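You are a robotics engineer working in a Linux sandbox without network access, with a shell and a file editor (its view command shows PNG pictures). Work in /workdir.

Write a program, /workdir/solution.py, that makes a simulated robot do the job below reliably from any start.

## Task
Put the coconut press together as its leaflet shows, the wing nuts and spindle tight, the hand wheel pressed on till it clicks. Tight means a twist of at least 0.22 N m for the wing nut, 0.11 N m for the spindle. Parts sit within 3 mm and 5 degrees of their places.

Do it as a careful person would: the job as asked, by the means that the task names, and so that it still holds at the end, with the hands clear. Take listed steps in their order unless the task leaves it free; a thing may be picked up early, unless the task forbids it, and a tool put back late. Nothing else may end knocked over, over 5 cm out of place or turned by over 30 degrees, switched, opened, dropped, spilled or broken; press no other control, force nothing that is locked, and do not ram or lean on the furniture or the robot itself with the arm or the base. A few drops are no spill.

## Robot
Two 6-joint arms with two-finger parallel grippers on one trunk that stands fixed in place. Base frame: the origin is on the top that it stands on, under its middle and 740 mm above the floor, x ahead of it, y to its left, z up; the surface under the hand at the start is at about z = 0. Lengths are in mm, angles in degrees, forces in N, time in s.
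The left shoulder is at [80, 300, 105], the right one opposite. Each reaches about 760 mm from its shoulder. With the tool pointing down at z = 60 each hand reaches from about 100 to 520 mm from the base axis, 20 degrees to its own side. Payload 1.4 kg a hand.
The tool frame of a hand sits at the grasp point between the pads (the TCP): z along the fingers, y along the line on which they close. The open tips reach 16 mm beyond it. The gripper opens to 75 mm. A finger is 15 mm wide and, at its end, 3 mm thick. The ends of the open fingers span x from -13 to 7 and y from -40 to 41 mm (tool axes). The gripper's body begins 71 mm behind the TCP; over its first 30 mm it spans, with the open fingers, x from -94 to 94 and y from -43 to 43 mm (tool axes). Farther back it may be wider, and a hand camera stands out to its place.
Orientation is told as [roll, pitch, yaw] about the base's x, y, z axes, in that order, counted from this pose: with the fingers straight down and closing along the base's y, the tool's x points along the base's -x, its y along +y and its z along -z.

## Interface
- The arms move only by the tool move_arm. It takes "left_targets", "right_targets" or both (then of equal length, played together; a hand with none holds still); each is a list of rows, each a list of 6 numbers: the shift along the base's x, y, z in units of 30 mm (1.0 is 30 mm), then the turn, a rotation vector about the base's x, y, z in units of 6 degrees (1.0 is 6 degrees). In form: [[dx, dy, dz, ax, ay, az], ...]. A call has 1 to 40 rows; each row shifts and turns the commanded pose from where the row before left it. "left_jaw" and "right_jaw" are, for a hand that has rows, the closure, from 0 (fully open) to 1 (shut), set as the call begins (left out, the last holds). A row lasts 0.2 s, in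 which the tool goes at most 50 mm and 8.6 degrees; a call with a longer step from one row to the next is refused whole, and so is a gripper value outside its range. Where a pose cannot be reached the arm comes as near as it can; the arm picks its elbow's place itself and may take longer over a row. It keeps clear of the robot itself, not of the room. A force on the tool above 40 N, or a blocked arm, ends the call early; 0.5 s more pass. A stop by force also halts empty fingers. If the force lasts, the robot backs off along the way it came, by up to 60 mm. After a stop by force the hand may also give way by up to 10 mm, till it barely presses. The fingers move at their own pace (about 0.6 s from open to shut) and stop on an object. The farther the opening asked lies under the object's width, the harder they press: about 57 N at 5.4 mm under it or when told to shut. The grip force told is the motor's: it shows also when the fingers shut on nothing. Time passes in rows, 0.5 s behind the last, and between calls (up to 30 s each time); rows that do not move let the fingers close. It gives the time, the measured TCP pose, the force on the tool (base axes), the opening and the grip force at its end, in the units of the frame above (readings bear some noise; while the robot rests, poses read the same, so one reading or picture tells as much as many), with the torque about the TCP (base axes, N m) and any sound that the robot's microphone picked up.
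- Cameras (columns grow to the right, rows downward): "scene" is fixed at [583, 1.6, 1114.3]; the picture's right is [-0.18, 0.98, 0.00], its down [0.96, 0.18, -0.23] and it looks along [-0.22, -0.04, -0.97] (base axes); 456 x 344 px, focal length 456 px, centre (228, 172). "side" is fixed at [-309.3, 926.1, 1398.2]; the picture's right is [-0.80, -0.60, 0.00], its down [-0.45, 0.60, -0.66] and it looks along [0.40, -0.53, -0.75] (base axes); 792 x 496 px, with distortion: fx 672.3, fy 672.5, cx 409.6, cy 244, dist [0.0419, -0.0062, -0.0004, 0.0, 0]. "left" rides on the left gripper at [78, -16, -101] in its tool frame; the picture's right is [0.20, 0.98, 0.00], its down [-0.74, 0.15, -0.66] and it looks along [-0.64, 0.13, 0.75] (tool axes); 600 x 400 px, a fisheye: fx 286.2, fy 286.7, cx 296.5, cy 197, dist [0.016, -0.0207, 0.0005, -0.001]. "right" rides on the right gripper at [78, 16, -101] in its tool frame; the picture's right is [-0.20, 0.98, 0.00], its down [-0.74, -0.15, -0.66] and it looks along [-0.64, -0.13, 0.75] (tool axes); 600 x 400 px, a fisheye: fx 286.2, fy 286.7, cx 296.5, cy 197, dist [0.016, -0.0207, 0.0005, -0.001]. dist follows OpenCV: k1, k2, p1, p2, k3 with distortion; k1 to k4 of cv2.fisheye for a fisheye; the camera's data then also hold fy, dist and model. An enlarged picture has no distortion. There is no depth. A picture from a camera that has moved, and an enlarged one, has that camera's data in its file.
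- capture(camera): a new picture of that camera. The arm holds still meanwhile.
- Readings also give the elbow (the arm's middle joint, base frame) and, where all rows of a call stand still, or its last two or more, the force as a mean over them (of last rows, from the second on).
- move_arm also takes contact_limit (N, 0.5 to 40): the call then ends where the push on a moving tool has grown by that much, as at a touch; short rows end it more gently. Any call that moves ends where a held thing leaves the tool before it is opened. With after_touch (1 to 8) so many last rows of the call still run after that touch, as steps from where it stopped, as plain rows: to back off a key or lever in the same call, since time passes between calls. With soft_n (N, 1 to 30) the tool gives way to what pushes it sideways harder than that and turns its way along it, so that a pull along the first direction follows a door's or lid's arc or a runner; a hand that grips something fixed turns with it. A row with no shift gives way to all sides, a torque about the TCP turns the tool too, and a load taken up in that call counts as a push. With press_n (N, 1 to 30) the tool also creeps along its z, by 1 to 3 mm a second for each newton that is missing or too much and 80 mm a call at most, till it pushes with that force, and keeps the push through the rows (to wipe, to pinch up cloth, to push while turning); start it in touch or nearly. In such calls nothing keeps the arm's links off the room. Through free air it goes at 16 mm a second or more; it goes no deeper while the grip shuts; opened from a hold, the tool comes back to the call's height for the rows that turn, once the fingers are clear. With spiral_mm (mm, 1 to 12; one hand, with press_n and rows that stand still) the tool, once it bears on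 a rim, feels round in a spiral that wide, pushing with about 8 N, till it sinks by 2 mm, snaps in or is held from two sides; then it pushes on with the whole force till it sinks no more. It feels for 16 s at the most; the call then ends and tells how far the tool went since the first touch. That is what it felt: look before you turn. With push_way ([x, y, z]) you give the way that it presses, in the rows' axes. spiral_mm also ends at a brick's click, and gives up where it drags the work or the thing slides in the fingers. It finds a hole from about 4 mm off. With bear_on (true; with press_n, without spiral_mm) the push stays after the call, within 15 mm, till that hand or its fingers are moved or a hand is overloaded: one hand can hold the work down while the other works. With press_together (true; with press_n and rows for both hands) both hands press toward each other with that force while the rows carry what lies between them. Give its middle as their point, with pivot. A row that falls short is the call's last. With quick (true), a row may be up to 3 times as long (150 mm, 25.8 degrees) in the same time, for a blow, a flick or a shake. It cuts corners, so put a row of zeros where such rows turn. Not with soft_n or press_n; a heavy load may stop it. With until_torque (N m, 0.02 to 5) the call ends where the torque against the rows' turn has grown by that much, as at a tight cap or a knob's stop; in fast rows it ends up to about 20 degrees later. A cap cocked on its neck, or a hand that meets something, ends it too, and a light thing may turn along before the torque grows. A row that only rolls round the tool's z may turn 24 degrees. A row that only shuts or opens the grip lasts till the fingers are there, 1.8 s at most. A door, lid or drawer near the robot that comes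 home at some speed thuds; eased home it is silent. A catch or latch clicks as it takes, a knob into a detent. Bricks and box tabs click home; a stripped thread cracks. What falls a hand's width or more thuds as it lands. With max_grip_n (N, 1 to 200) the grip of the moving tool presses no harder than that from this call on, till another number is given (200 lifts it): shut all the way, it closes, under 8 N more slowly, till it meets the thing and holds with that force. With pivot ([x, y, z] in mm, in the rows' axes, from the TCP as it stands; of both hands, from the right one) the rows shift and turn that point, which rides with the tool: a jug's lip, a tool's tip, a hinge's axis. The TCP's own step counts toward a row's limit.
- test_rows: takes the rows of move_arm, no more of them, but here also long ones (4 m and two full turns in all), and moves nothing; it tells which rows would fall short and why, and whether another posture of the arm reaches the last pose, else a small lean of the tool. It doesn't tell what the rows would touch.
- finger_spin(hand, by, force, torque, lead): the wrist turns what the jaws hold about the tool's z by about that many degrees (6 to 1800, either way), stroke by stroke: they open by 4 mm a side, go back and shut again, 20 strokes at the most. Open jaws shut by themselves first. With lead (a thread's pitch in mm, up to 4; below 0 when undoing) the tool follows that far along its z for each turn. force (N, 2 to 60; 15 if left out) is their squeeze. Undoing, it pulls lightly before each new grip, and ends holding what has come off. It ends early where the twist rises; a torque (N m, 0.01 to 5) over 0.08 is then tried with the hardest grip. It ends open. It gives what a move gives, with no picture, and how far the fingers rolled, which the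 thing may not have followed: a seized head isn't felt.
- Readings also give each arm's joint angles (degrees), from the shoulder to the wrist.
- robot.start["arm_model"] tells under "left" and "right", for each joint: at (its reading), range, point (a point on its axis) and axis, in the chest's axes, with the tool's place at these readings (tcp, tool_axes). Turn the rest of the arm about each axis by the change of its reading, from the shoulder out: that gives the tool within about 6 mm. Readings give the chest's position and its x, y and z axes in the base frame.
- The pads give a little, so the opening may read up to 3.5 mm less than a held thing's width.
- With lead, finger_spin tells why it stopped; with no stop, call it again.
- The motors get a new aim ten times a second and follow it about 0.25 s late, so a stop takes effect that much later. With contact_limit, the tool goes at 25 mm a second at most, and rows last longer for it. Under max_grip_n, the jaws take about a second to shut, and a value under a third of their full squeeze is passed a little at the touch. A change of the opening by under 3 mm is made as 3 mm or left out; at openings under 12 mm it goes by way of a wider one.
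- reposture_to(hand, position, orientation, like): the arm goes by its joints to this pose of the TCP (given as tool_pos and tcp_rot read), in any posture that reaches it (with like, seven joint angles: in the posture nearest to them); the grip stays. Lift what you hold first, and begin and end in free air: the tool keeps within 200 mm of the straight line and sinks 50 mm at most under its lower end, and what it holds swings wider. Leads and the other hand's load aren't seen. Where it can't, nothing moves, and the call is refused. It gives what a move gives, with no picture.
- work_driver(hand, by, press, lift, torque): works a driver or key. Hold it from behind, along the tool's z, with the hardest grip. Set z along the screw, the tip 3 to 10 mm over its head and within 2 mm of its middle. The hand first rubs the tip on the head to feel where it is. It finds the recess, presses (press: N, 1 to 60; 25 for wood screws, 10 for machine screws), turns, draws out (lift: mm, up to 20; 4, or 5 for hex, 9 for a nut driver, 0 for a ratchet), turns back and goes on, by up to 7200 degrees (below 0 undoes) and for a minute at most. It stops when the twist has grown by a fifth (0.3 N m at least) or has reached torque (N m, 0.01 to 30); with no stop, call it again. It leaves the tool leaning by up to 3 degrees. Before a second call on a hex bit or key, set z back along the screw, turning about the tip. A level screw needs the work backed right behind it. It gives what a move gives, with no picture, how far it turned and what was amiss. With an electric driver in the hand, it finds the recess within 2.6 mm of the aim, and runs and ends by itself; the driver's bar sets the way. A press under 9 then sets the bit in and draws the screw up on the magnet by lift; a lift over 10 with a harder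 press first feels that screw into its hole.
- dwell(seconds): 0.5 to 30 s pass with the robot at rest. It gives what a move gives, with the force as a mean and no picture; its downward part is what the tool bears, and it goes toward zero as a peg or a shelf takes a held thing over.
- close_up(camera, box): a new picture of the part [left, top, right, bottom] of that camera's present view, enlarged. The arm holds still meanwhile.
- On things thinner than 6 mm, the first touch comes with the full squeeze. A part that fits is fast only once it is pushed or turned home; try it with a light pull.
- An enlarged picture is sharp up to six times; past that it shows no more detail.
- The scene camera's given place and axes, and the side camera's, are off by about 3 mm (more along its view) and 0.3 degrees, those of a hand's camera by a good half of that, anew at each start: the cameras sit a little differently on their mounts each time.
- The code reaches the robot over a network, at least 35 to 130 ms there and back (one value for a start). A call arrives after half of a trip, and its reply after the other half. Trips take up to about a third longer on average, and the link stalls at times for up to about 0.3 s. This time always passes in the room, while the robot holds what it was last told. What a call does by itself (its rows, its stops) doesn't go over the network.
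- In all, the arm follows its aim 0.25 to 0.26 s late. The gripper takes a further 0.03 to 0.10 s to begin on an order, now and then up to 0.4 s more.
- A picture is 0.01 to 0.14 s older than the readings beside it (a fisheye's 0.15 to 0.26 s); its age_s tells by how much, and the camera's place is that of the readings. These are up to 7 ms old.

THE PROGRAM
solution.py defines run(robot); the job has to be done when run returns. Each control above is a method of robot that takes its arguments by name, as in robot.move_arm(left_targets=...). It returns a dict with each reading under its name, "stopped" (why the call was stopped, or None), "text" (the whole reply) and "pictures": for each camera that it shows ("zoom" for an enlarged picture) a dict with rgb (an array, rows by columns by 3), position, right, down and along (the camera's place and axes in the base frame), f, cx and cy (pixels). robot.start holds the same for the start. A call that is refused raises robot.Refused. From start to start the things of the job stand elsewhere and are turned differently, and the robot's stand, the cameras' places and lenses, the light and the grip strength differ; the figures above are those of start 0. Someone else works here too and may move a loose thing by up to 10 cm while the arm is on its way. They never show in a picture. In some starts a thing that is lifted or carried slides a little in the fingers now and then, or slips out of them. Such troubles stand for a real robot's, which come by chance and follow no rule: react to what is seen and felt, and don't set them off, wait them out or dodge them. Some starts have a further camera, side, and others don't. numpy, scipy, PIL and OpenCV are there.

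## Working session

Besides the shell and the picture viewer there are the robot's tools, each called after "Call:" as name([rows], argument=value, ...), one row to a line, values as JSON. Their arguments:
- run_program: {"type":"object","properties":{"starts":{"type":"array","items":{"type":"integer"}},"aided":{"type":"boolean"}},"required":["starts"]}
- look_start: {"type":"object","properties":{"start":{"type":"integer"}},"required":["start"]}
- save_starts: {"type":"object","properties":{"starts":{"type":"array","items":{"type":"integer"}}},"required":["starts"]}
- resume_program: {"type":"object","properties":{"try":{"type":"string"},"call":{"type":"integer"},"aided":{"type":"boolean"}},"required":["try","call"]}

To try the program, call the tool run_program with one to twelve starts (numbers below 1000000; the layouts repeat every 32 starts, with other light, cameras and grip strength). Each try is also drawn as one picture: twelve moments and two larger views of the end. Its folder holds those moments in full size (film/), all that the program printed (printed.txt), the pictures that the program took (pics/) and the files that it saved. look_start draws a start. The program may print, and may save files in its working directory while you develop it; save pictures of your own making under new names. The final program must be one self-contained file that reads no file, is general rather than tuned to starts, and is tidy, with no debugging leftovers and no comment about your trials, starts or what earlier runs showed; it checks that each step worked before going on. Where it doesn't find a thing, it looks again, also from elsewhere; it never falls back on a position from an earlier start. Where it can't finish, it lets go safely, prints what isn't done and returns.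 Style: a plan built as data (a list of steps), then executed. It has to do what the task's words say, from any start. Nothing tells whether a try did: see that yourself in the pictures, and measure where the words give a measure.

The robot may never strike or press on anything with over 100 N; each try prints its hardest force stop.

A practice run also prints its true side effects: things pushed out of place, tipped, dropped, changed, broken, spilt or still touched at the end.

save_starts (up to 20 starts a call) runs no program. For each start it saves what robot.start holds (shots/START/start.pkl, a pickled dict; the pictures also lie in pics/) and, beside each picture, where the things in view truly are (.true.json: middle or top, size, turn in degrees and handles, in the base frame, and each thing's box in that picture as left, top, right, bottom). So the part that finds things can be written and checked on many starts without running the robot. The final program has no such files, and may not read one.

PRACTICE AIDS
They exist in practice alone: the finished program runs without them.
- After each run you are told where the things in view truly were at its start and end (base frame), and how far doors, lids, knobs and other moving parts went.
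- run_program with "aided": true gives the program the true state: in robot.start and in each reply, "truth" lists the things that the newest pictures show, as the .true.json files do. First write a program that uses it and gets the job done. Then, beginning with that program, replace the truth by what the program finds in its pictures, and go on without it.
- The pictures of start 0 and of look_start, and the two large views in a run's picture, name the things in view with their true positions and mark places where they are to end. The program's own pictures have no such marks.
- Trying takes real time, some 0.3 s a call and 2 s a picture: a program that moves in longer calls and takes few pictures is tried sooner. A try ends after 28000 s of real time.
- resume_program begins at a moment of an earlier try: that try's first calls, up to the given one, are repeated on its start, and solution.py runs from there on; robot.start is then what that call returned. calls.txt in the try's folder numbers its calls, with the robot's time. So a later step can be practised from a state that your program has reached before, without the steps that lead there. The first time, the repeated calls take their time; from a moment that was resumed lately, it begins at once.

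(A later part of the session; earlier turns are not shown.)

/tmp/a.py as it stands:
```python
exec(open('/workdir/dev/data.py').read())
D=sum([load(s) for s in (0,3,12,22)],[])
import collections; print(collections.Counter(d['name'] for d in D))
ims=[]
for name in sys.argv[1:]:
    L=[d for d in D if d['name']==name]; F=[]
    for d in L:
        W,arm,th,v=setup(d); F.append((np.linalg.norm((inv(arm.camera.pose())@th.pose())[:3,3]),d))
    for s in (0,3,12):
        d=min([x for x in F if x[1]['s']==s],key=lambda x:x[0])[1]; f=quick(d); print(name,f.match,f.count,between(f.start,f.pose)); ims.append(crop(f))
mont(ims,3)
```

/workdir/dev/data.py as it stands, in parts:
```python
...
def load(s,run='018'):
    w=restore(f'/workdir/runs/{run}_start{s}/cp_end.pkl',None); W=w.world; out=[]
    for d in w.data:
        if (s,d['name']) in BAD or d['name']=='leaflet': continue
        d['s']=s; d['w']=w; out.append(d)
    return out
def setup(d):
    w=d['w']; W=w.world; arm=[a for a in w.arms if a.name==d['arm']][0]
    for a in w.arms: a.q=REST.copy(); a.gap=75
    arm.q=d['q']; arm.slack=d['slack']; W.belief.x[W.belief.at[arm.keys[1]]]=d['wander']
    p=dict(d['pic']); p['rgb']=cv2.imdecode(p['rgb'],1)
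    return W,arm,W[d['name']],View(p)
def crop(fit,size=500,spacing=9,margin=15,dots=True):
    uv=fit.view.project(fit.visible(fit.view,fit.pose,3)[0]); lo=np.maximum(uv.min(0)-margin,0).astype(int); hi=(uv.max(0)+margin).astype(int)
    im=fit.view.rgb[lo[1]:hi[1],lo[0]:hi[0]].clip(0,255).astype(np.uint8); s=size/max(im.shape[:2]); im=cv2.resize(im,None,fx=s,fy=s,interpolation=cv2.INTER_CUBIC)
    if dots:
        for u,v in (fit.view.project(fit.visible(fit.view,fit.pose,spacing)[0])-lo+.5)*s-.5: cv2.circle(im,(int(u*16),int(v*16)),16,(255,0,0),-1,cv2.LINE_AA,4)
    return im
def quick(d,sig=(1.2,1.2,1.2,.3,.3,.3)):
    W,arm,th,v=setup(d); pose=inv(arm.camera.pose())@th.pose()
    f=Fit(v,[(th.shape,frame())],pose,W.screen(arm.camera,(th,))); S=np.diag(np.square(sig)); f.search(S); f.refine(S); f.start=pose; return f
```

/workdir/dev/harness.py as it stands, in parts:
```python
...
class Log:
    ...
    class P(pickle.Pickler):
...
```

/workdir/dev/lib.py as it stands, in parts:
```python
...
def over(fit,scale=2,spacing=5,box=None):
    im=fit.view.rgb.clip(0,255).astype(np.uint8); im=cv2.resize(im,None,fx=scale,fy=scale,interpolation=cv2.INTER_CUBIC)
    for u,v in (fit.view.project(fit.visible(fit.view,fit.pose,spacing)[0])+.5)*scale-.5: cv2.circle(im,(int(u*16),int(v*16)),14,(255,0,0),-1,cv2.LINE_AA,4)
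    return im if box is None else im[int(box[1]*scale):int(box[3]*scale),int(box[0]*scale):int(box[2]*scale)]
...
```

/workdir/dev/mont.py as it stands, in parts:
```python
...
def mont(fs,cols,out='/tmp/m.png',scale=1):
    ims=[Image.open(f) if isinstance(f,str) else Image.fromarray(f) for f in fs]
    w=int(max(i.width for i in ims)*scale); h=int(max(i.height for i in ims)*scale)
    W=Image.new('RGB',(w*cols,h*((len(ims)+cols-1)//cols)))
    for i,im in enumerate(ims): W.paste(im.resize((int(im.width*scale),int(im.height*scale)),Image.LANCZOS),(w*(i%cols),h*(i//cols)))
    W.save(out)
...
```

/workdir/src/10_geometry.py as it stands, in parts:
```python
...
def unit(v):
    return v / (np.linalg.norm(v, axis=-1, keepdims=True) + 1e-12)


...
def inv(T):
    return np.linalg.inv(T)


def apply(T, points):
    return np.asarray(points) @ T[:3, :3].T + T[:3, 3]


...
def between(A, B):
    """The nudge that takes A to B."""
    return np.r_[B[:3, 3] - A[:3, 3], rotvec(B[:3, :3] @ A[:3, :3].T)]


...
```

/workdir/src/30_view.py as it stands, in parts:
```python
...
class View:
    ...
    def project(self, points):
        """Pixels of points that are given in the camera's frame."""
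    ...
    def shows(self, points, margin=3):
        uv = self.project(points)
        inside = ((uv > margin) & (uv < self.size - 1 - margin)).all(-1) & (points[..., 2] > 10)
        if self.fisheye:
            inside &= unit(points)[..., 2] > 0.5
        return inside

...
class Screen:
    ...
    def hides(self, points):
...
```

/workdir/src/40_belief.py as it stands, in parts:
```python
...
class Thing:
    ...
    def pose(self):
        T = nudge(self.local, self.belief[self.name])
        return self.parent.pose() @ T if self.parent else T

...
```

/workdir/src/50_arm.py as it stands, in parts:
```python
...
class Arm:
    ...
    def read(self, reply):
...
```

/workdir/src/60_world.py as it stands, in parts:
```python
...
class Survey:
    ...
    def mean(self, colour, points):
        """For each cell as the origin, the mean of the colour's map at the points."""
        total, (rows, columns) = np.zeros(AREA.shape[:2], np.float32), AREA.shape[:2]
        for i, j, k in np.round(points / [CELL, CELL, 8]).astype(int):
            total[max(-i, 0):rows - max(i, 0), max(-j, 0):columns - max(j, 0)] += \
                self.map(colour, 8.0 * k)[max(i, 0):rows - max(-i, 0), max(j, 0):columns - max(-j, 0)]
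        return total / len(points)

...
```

View /tmp/m.png

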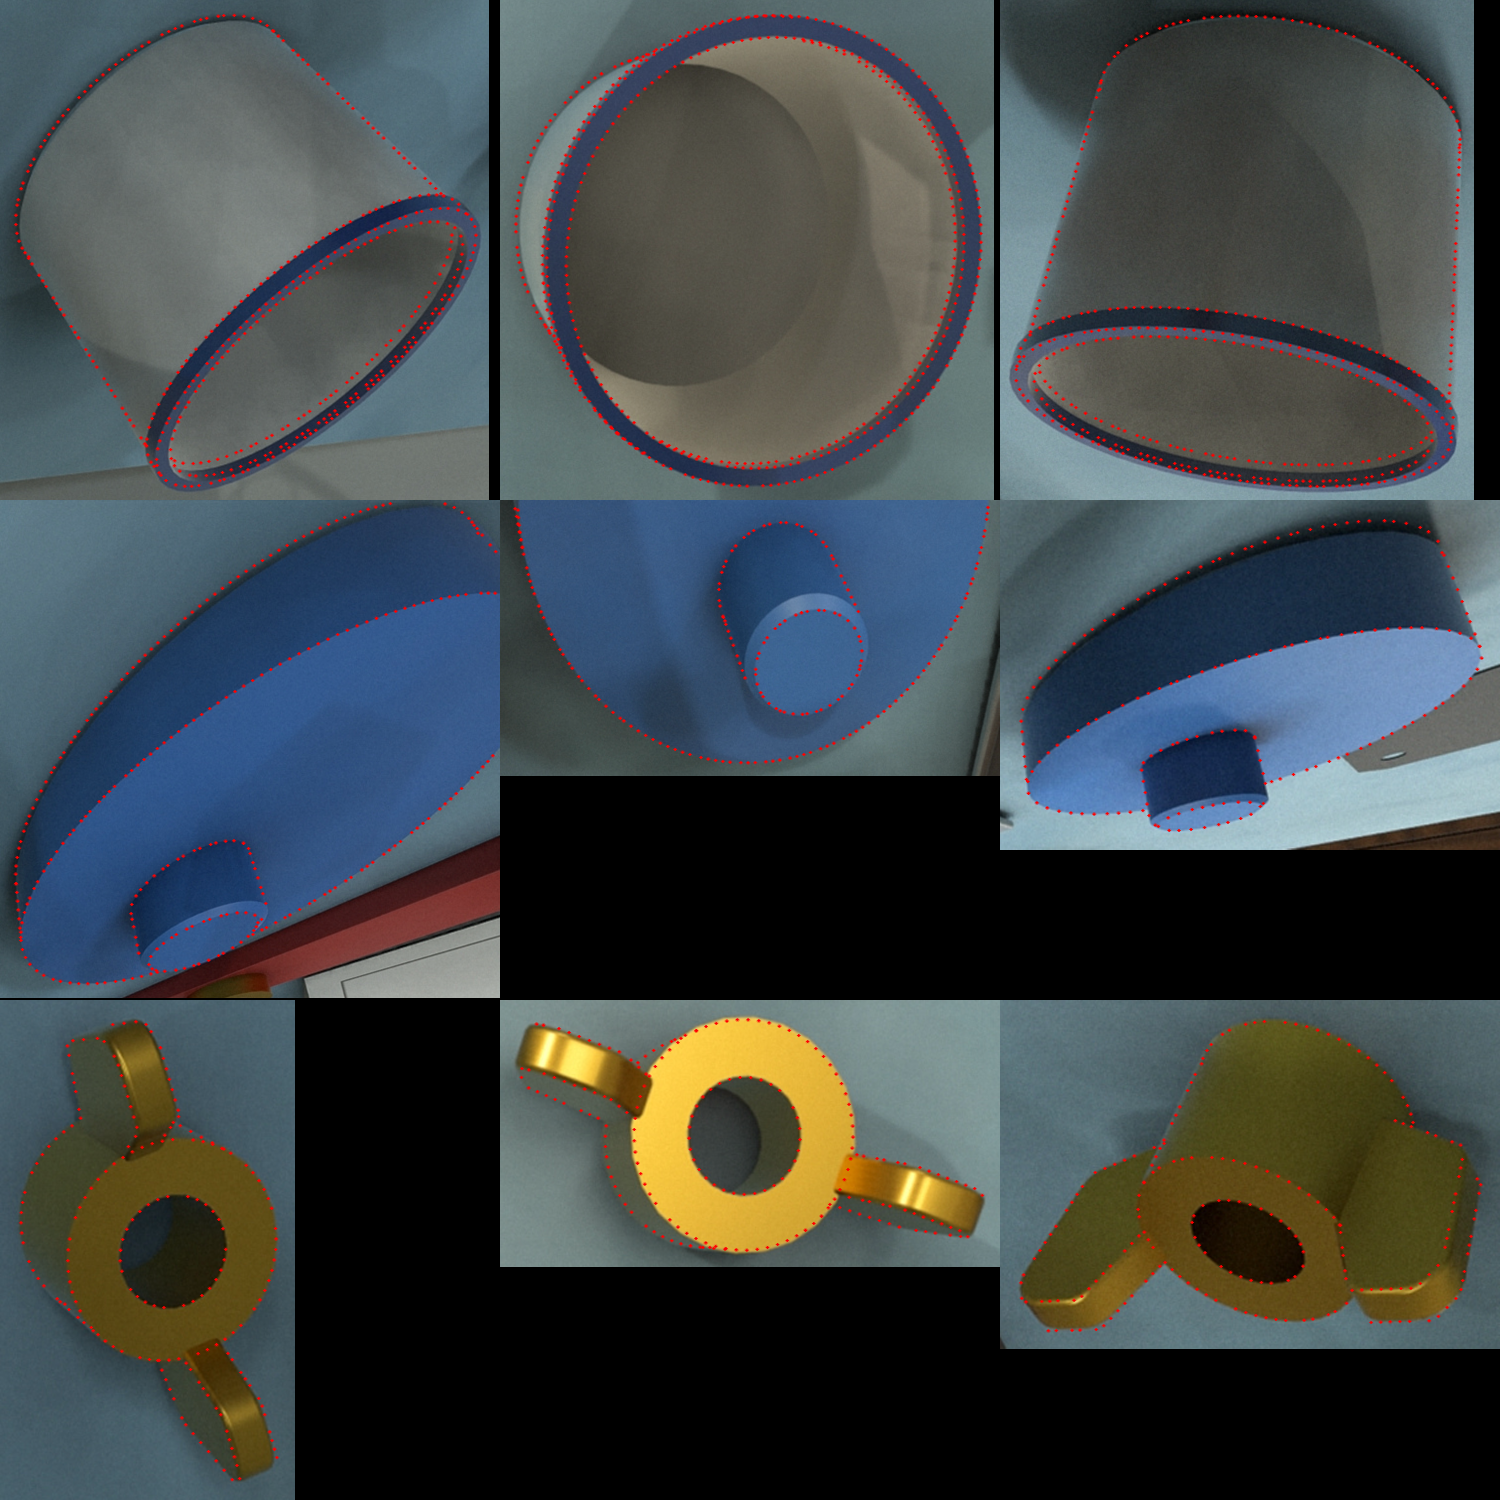

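```bash
cd /workdir && rm -f /tmp/m.png; python3 /tmp/a.py pan sieve cylinder | tail -9
```

```text
pan 0.6713722 788 [ 0.45  1.05 -0.32 -0.11 -0.45 -0.19]
pan 0.72885215 697 [-0.63  0.62 -0.39  0.02 -0.19  0.15]
pan 0.8641626 1075 [-0.02  0.34 -0.56 -0.09 -0.05  0.2 ]
sieve 0.9941691 343 [ 0.29  0.34 -1.47  0.01  0.34 -0.01]
sieve 0.9390513 524 [-0.03  0.59 -0.5  -0.47  0.35  0.02]
sieve 0.9120317 473 [-0.09  0.73 -0.58 -0.1  -0.06 -0.17]
cylinder 0.620168 256 [ 0.17  0.12 -0.14  0.12 -0.13  0.2 ]
cylinder 0.6191003 260 [ 1.29  0.85 -0.99  0.09 -0.03  0.4 ]
cylinder 0.8472042 765 [ 0.02  0.26 -0.83  0.06  0.16 -0.02]
```

View /tmp/m.png

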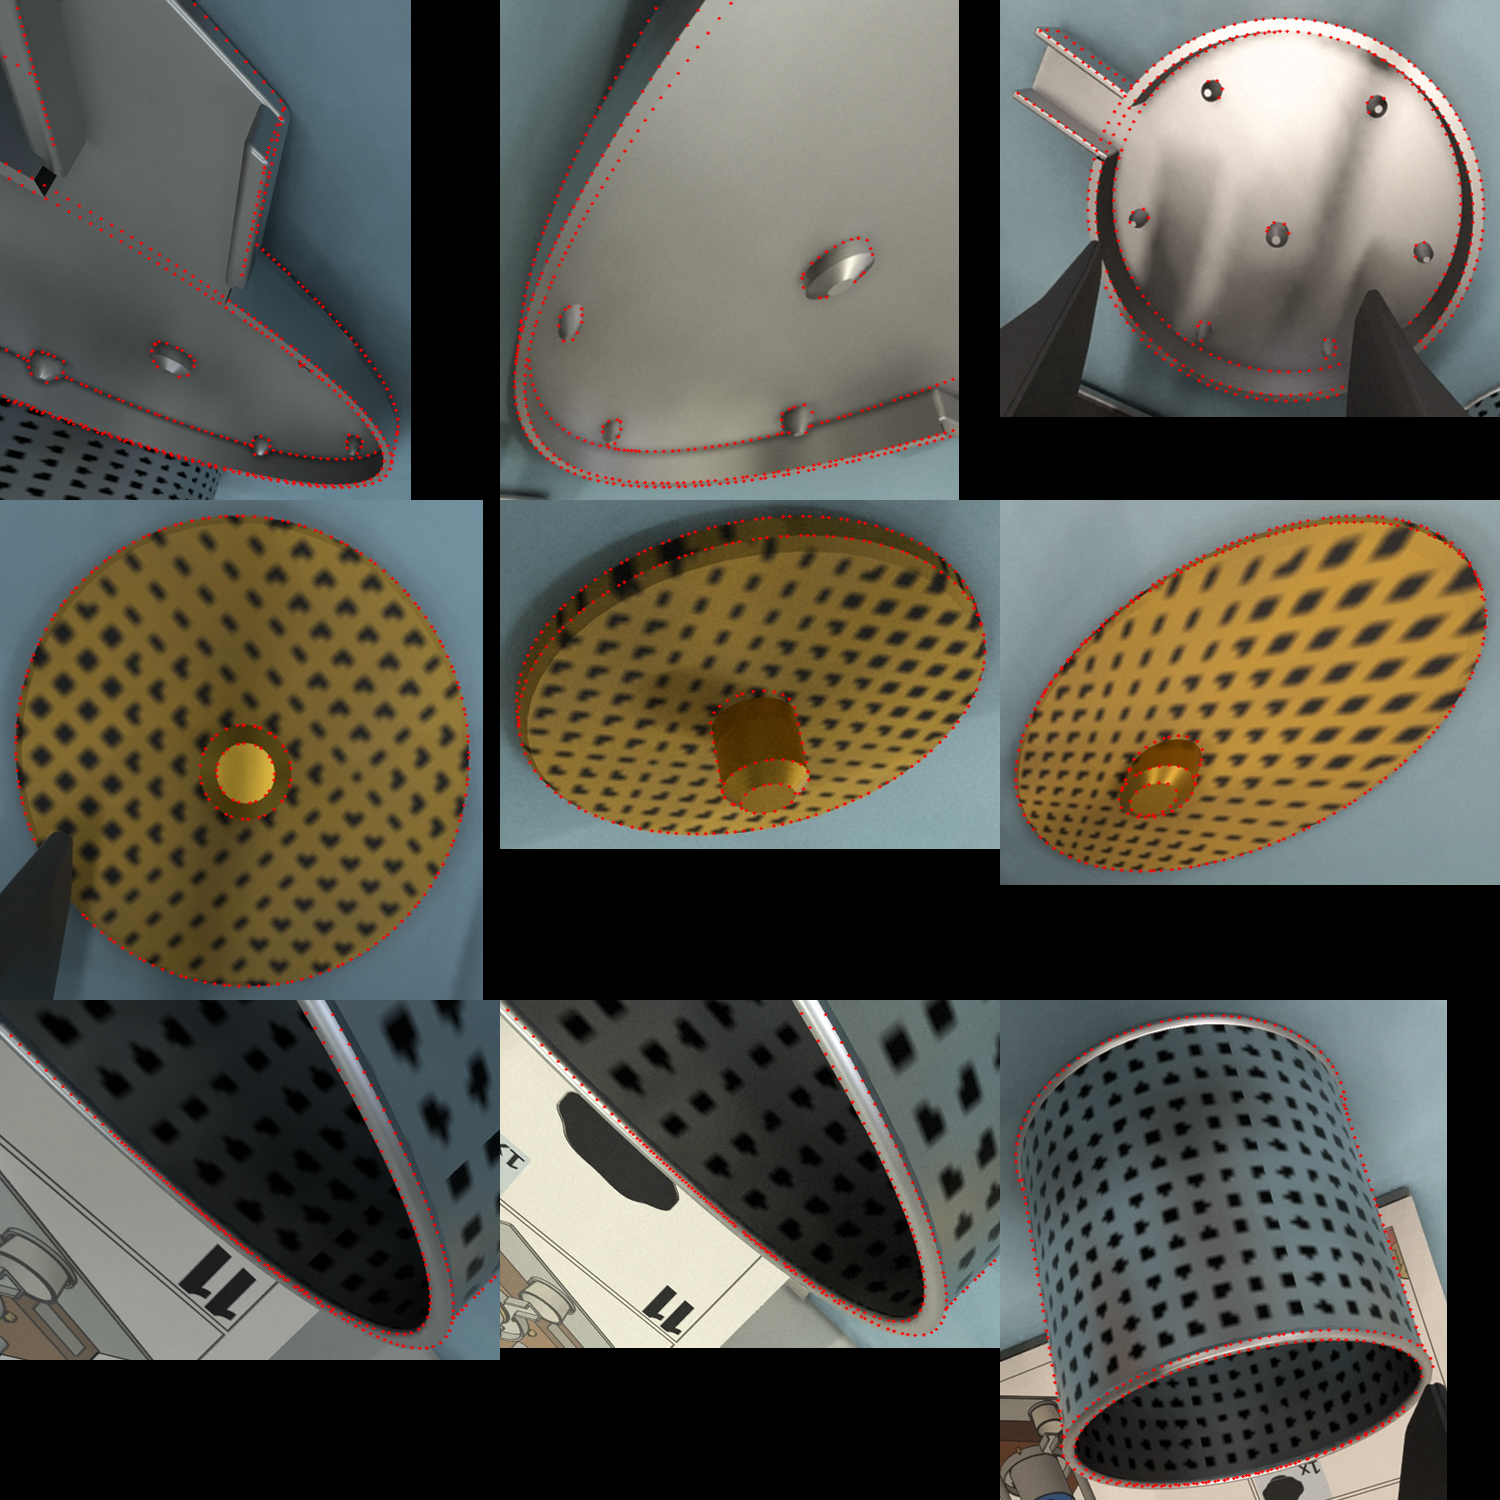

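```bash
cd /workdir && cat > /tmp/b.py <<'EOF'
exec(open('/workdir/dev/data.py').read())
D=sum([load(s) for s in (0,3,12,22)],[])
ims=[]
def near(name,s,k=0):
    F=[]
    for d in D:
        if d['name']==name and d['s']==s:
            W,arm,th,v=setup(d); P=apply(inv(arm.camera.pose())@th.pose(),th.shape.corners)
            if v.shows(P).mean()>.9: F.append((np.linalg.norm(P.mean(0)),d))
    return sorted(F,key=lambda x:x[0])[k][1]
for name,s,k in (('bag',0,0),('bag',12,0),('bag',3,1),('wheel',0,0),('wheel',12,0),('spindle',0,0),('spindle',12,0),('crossbar',12,0),('crossbar',22,0)):
    f=quick(near(name,s,k)); print(name,f.match,f.count,between(f.start,f.pose)); ims.append(crop(f))
mont(ims,3)
ims=[]
L=[d for d in D if d['name']=='stand' and d['pic']['f']>700]
print(len(L))
for d in [L[i] for i in np.linspace(0,len(L)-1,12).astype(int)]:
    f=quick(d); print(f.match,f.count,between(f.start,f.pose)); ims.append(over(f,1,8))
mont(ims,4,out='/tmp/m2.png',scale=.75)
EOF
rm -f /tmp/m.png /tmp/m2.png; python3 /tmp/b.py
```

```text
bag 0.6389793 456 [-0.4  -0.03 -0.47  0.23 -0.09 -0.29]
bag 0.65903604 453 [ 0.02  0.23 -0.53  0.11 -0.2  -0.07]
bag 0.6219324 451 [ 0.06  0.25 -1.    0.4  -0.03 -0.02]
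wheel 0.6038161 277 [ 2.12 -0.18 -1.65 -0.35  0.35 -0.31]
wheel 0.55213046 256 [ 1.76  0.69 -4.02  0.13  0.18  0.26]
spindle 0.64905065 282 [ 0.31 -0.16  0.27  0.   -0.31 -0.08]
spindle 0.70385367 244 [ 0.2   0.19 -0.66  0.38 -0.06 -0.32]
crossbar 0.93053395 681 [ 0.47  0.24 -0.77 -0.01  0.1   0.  ]
crossbar 0.9403519 631 [-0.07  0.34 -0.6   0.13 -0.02 -0.07]
93
0.5350983 526 [0.27 2.97 1.52 0.36 0.54 0.43]
0.8871371 564 [ 0.44  0.85 -3.74  0.15 -0.59  0.04]
0.5594935 642 [ 0.71 -0.54 -2.18 -0.73 -0.28 -0.14]
0.57792765 123 [-2.08  0.28 -1.39 -0.15  0.09 -0.14]
0.5917652 721 [ 0.56 -0.28 -1.69 -0.24  0.18  0.47]
0.51184237 871 [ 0.35  1.71 -2.88 -0.32  0.28  0.66]
0.71095484 132 [-3.96  1.08  1.79 -0.16 -0.26 -0.01]
0.75407076 639 [-0.53 -0.55  1.82  1.06 -0.23  0.12]
0.53987026 665 [ 1.31 -0.66 -3.91 -0.32  0.18  0.03]
0.5389482 636 [-0.43 -0.1  -0.36 -0.3  -0.28 -0.11]
0.59779537 581 [ 0.22  0.33 -1.69 -0.34 -0.26  0.  ]
0.9444444 54 [-0.06 -2.53 -2.38  0.    0.17  0.13]
```

View /tmp/m.png

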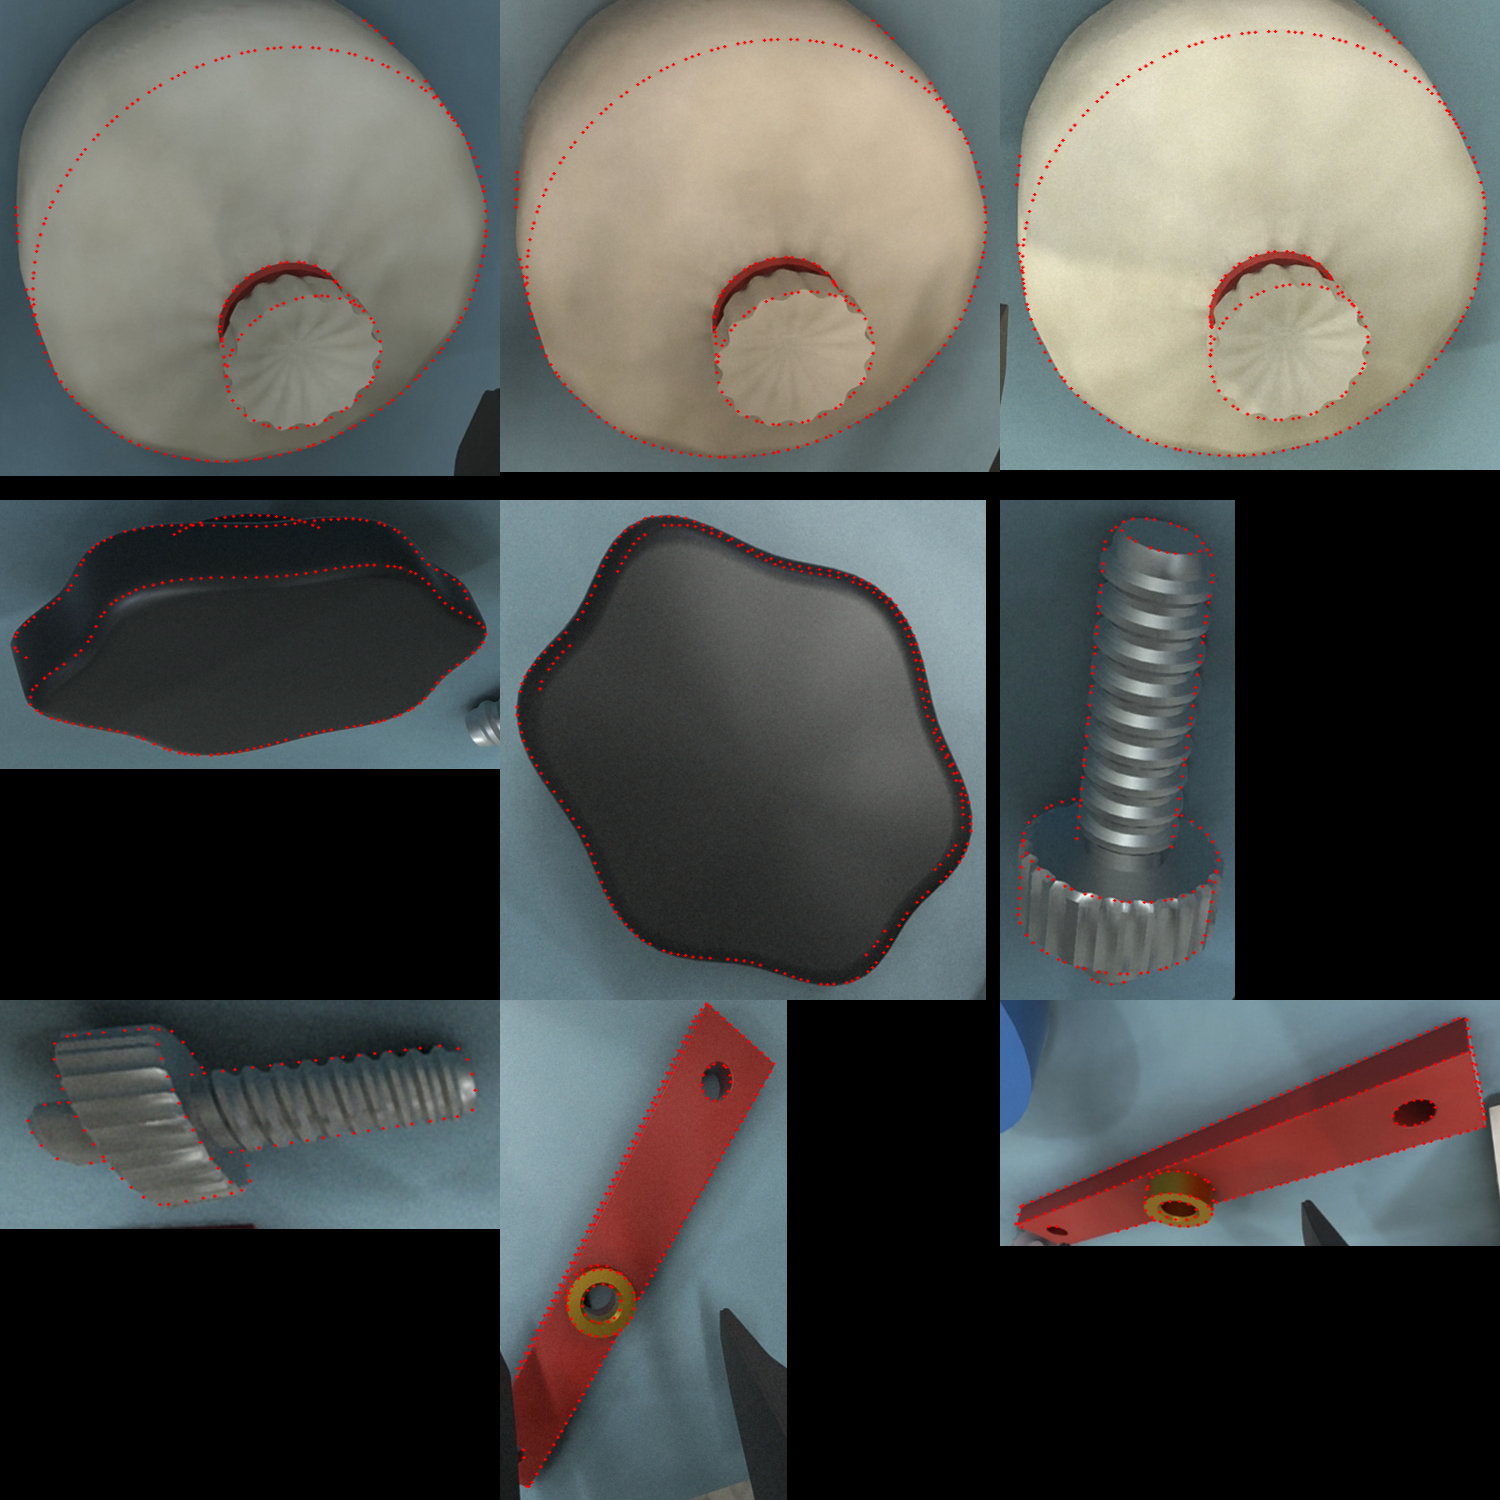

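View /tmp/m2.png

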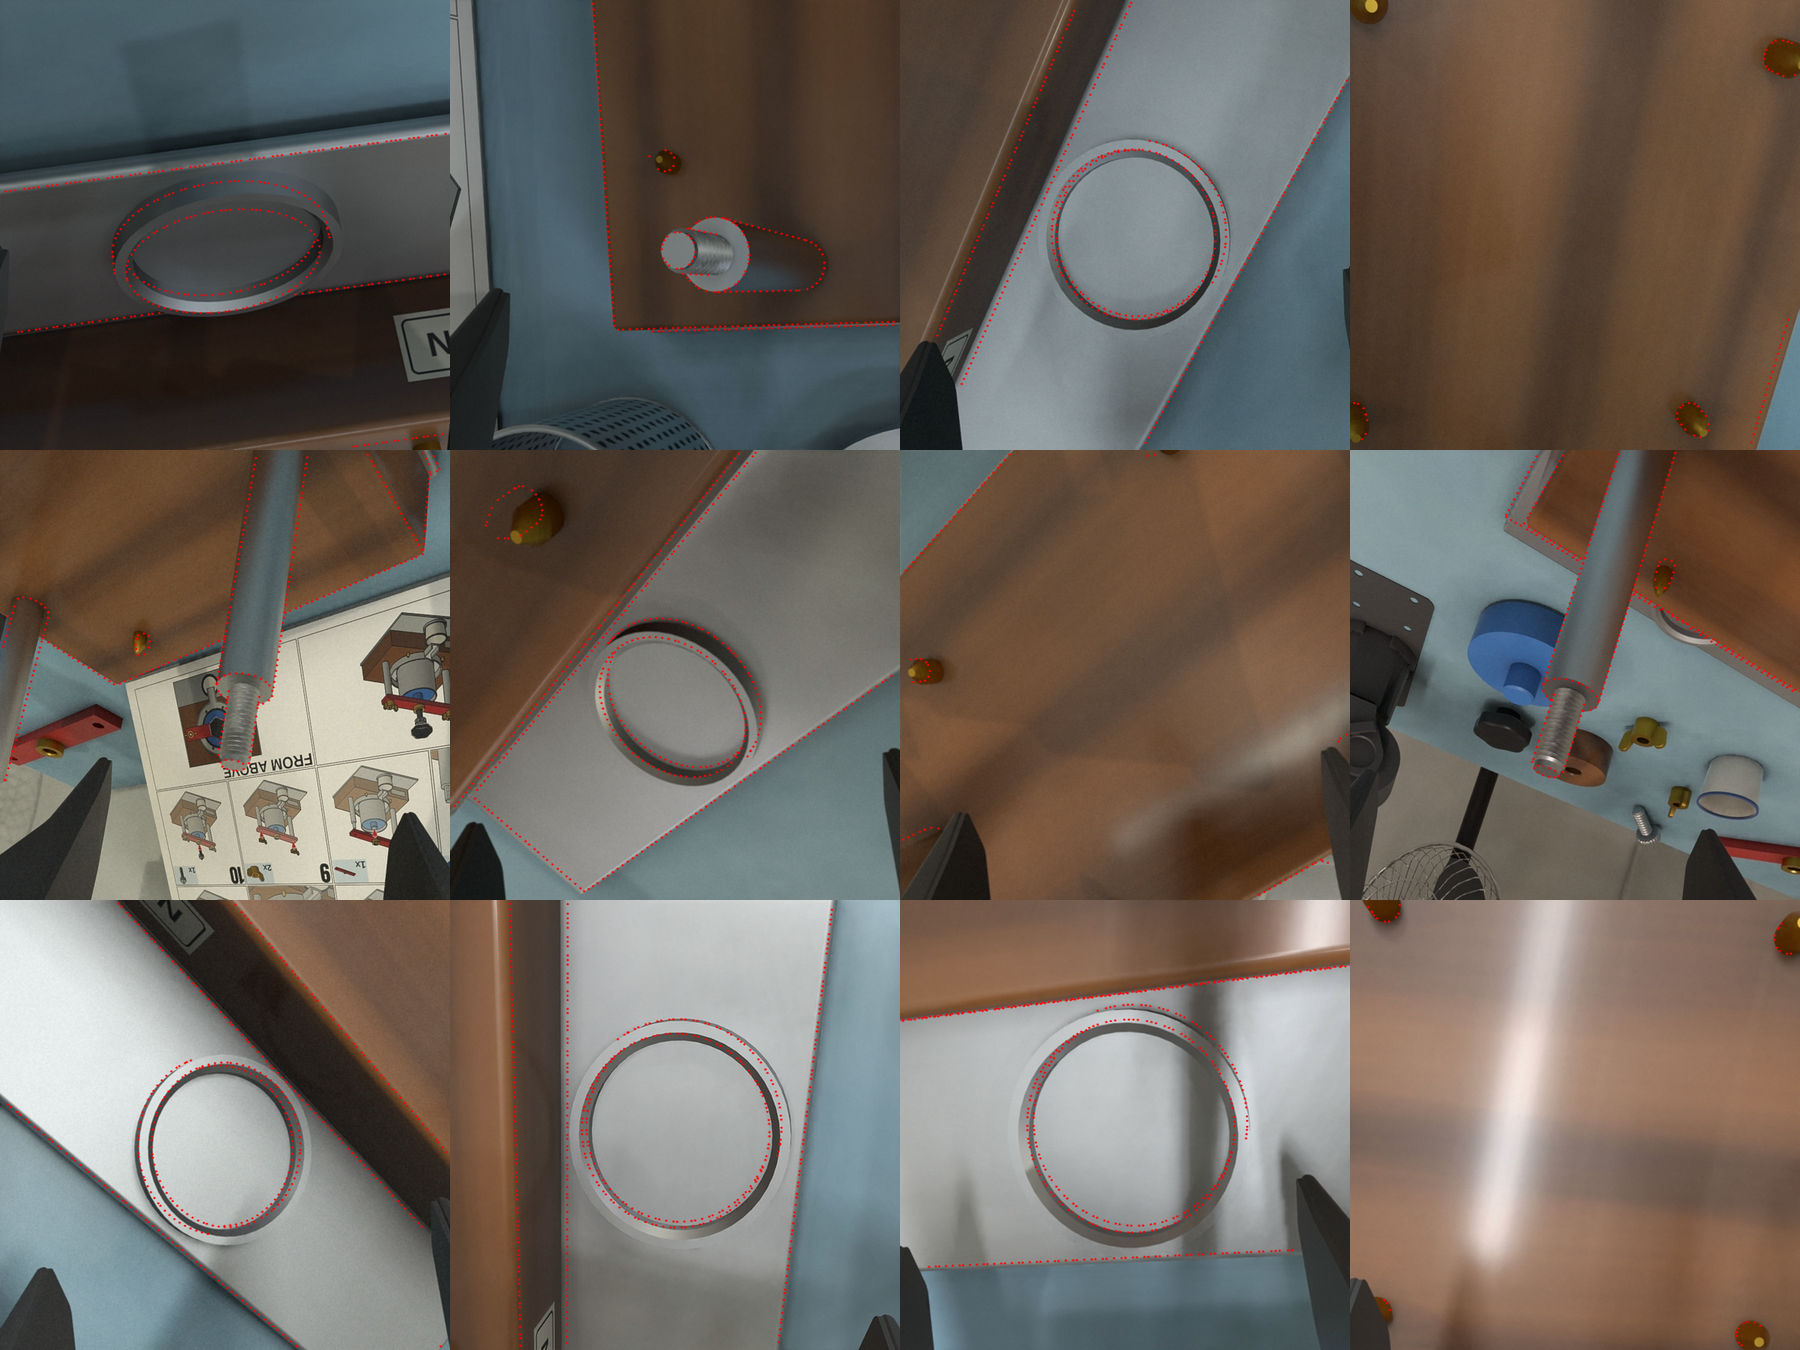

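```bash
cd /workdir && cat > /tmp/b.py <<'EOF'
exec(open('/workdir/dev/data.py').read())
D=sum([load(s) for s in (0,3,12,22)],[])
ims=[]
def detail(name,c,half,count,elev=(0,90)):
    F=[]
    for d in D:
        if d['name']==name:
            W,arm,th,v=setup(d); T=inv(arm.camera.pose())@th.pose(); P=apply(T,[c]); e=inv(T)[:3,3]-c; el=np.degrees(np.arcsin(unit(e)[2]))
            s=v.f[0]/P[0,2]
            if v.shows(P,half*s*.7)[0] and elev[0]<el<elev[1] and not th.shape.hides(np.array([c])+[0,0,3],inv(T)[:3,3],8)[0]: F.append((-s,el,v.project(P)[0],v.rgb))
    for s,el,uv,rgb in sorted(F,key=lambda x:x[0])[:count]:
        k=200/(half*-s); M=np.array([[k,0,200-k*uv[0]],[0,k,200-k*uv[1]]]); im=cv2.warpAffine(rgb,M,(400,400),flags=cv2.INTER_CUBIC)
        lo,hi=np.percentile(im,(1,99.5)); im=((im-lo)/(hi-lo)*255).clip(0,255).astype(np.uint8); cv2.putText(im,'%.0f'%el,(5,20),0,.7,(255,255,0),2); ims.append(im)
detail('stand',np.array([0,-105,6.]),36,2,(0,45)); detail('stand',np.array([0,-105,6.]),36,2,(45,90))
detail('stand',np.array([90,0,170.]),22,2,(0,45)); detail('stand',np.array([50,-50,58.]),14,1,(0,50)); detail('stand',np.array([-50,-50,58.]),14,1,(0,50))
detail('stand',np.array([112,-76,28.]),40,1,(0,50)); detail('stand',np.array([-112,-76,28.]),40,1,(0,50)); detail('pan',np.array([0,-80,10.]),30,2,(0,50))
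mont(ims,4)
EOF
rm -f /tmp/m.png; python3 /tmp/b.py
```

```text
(no output)
```

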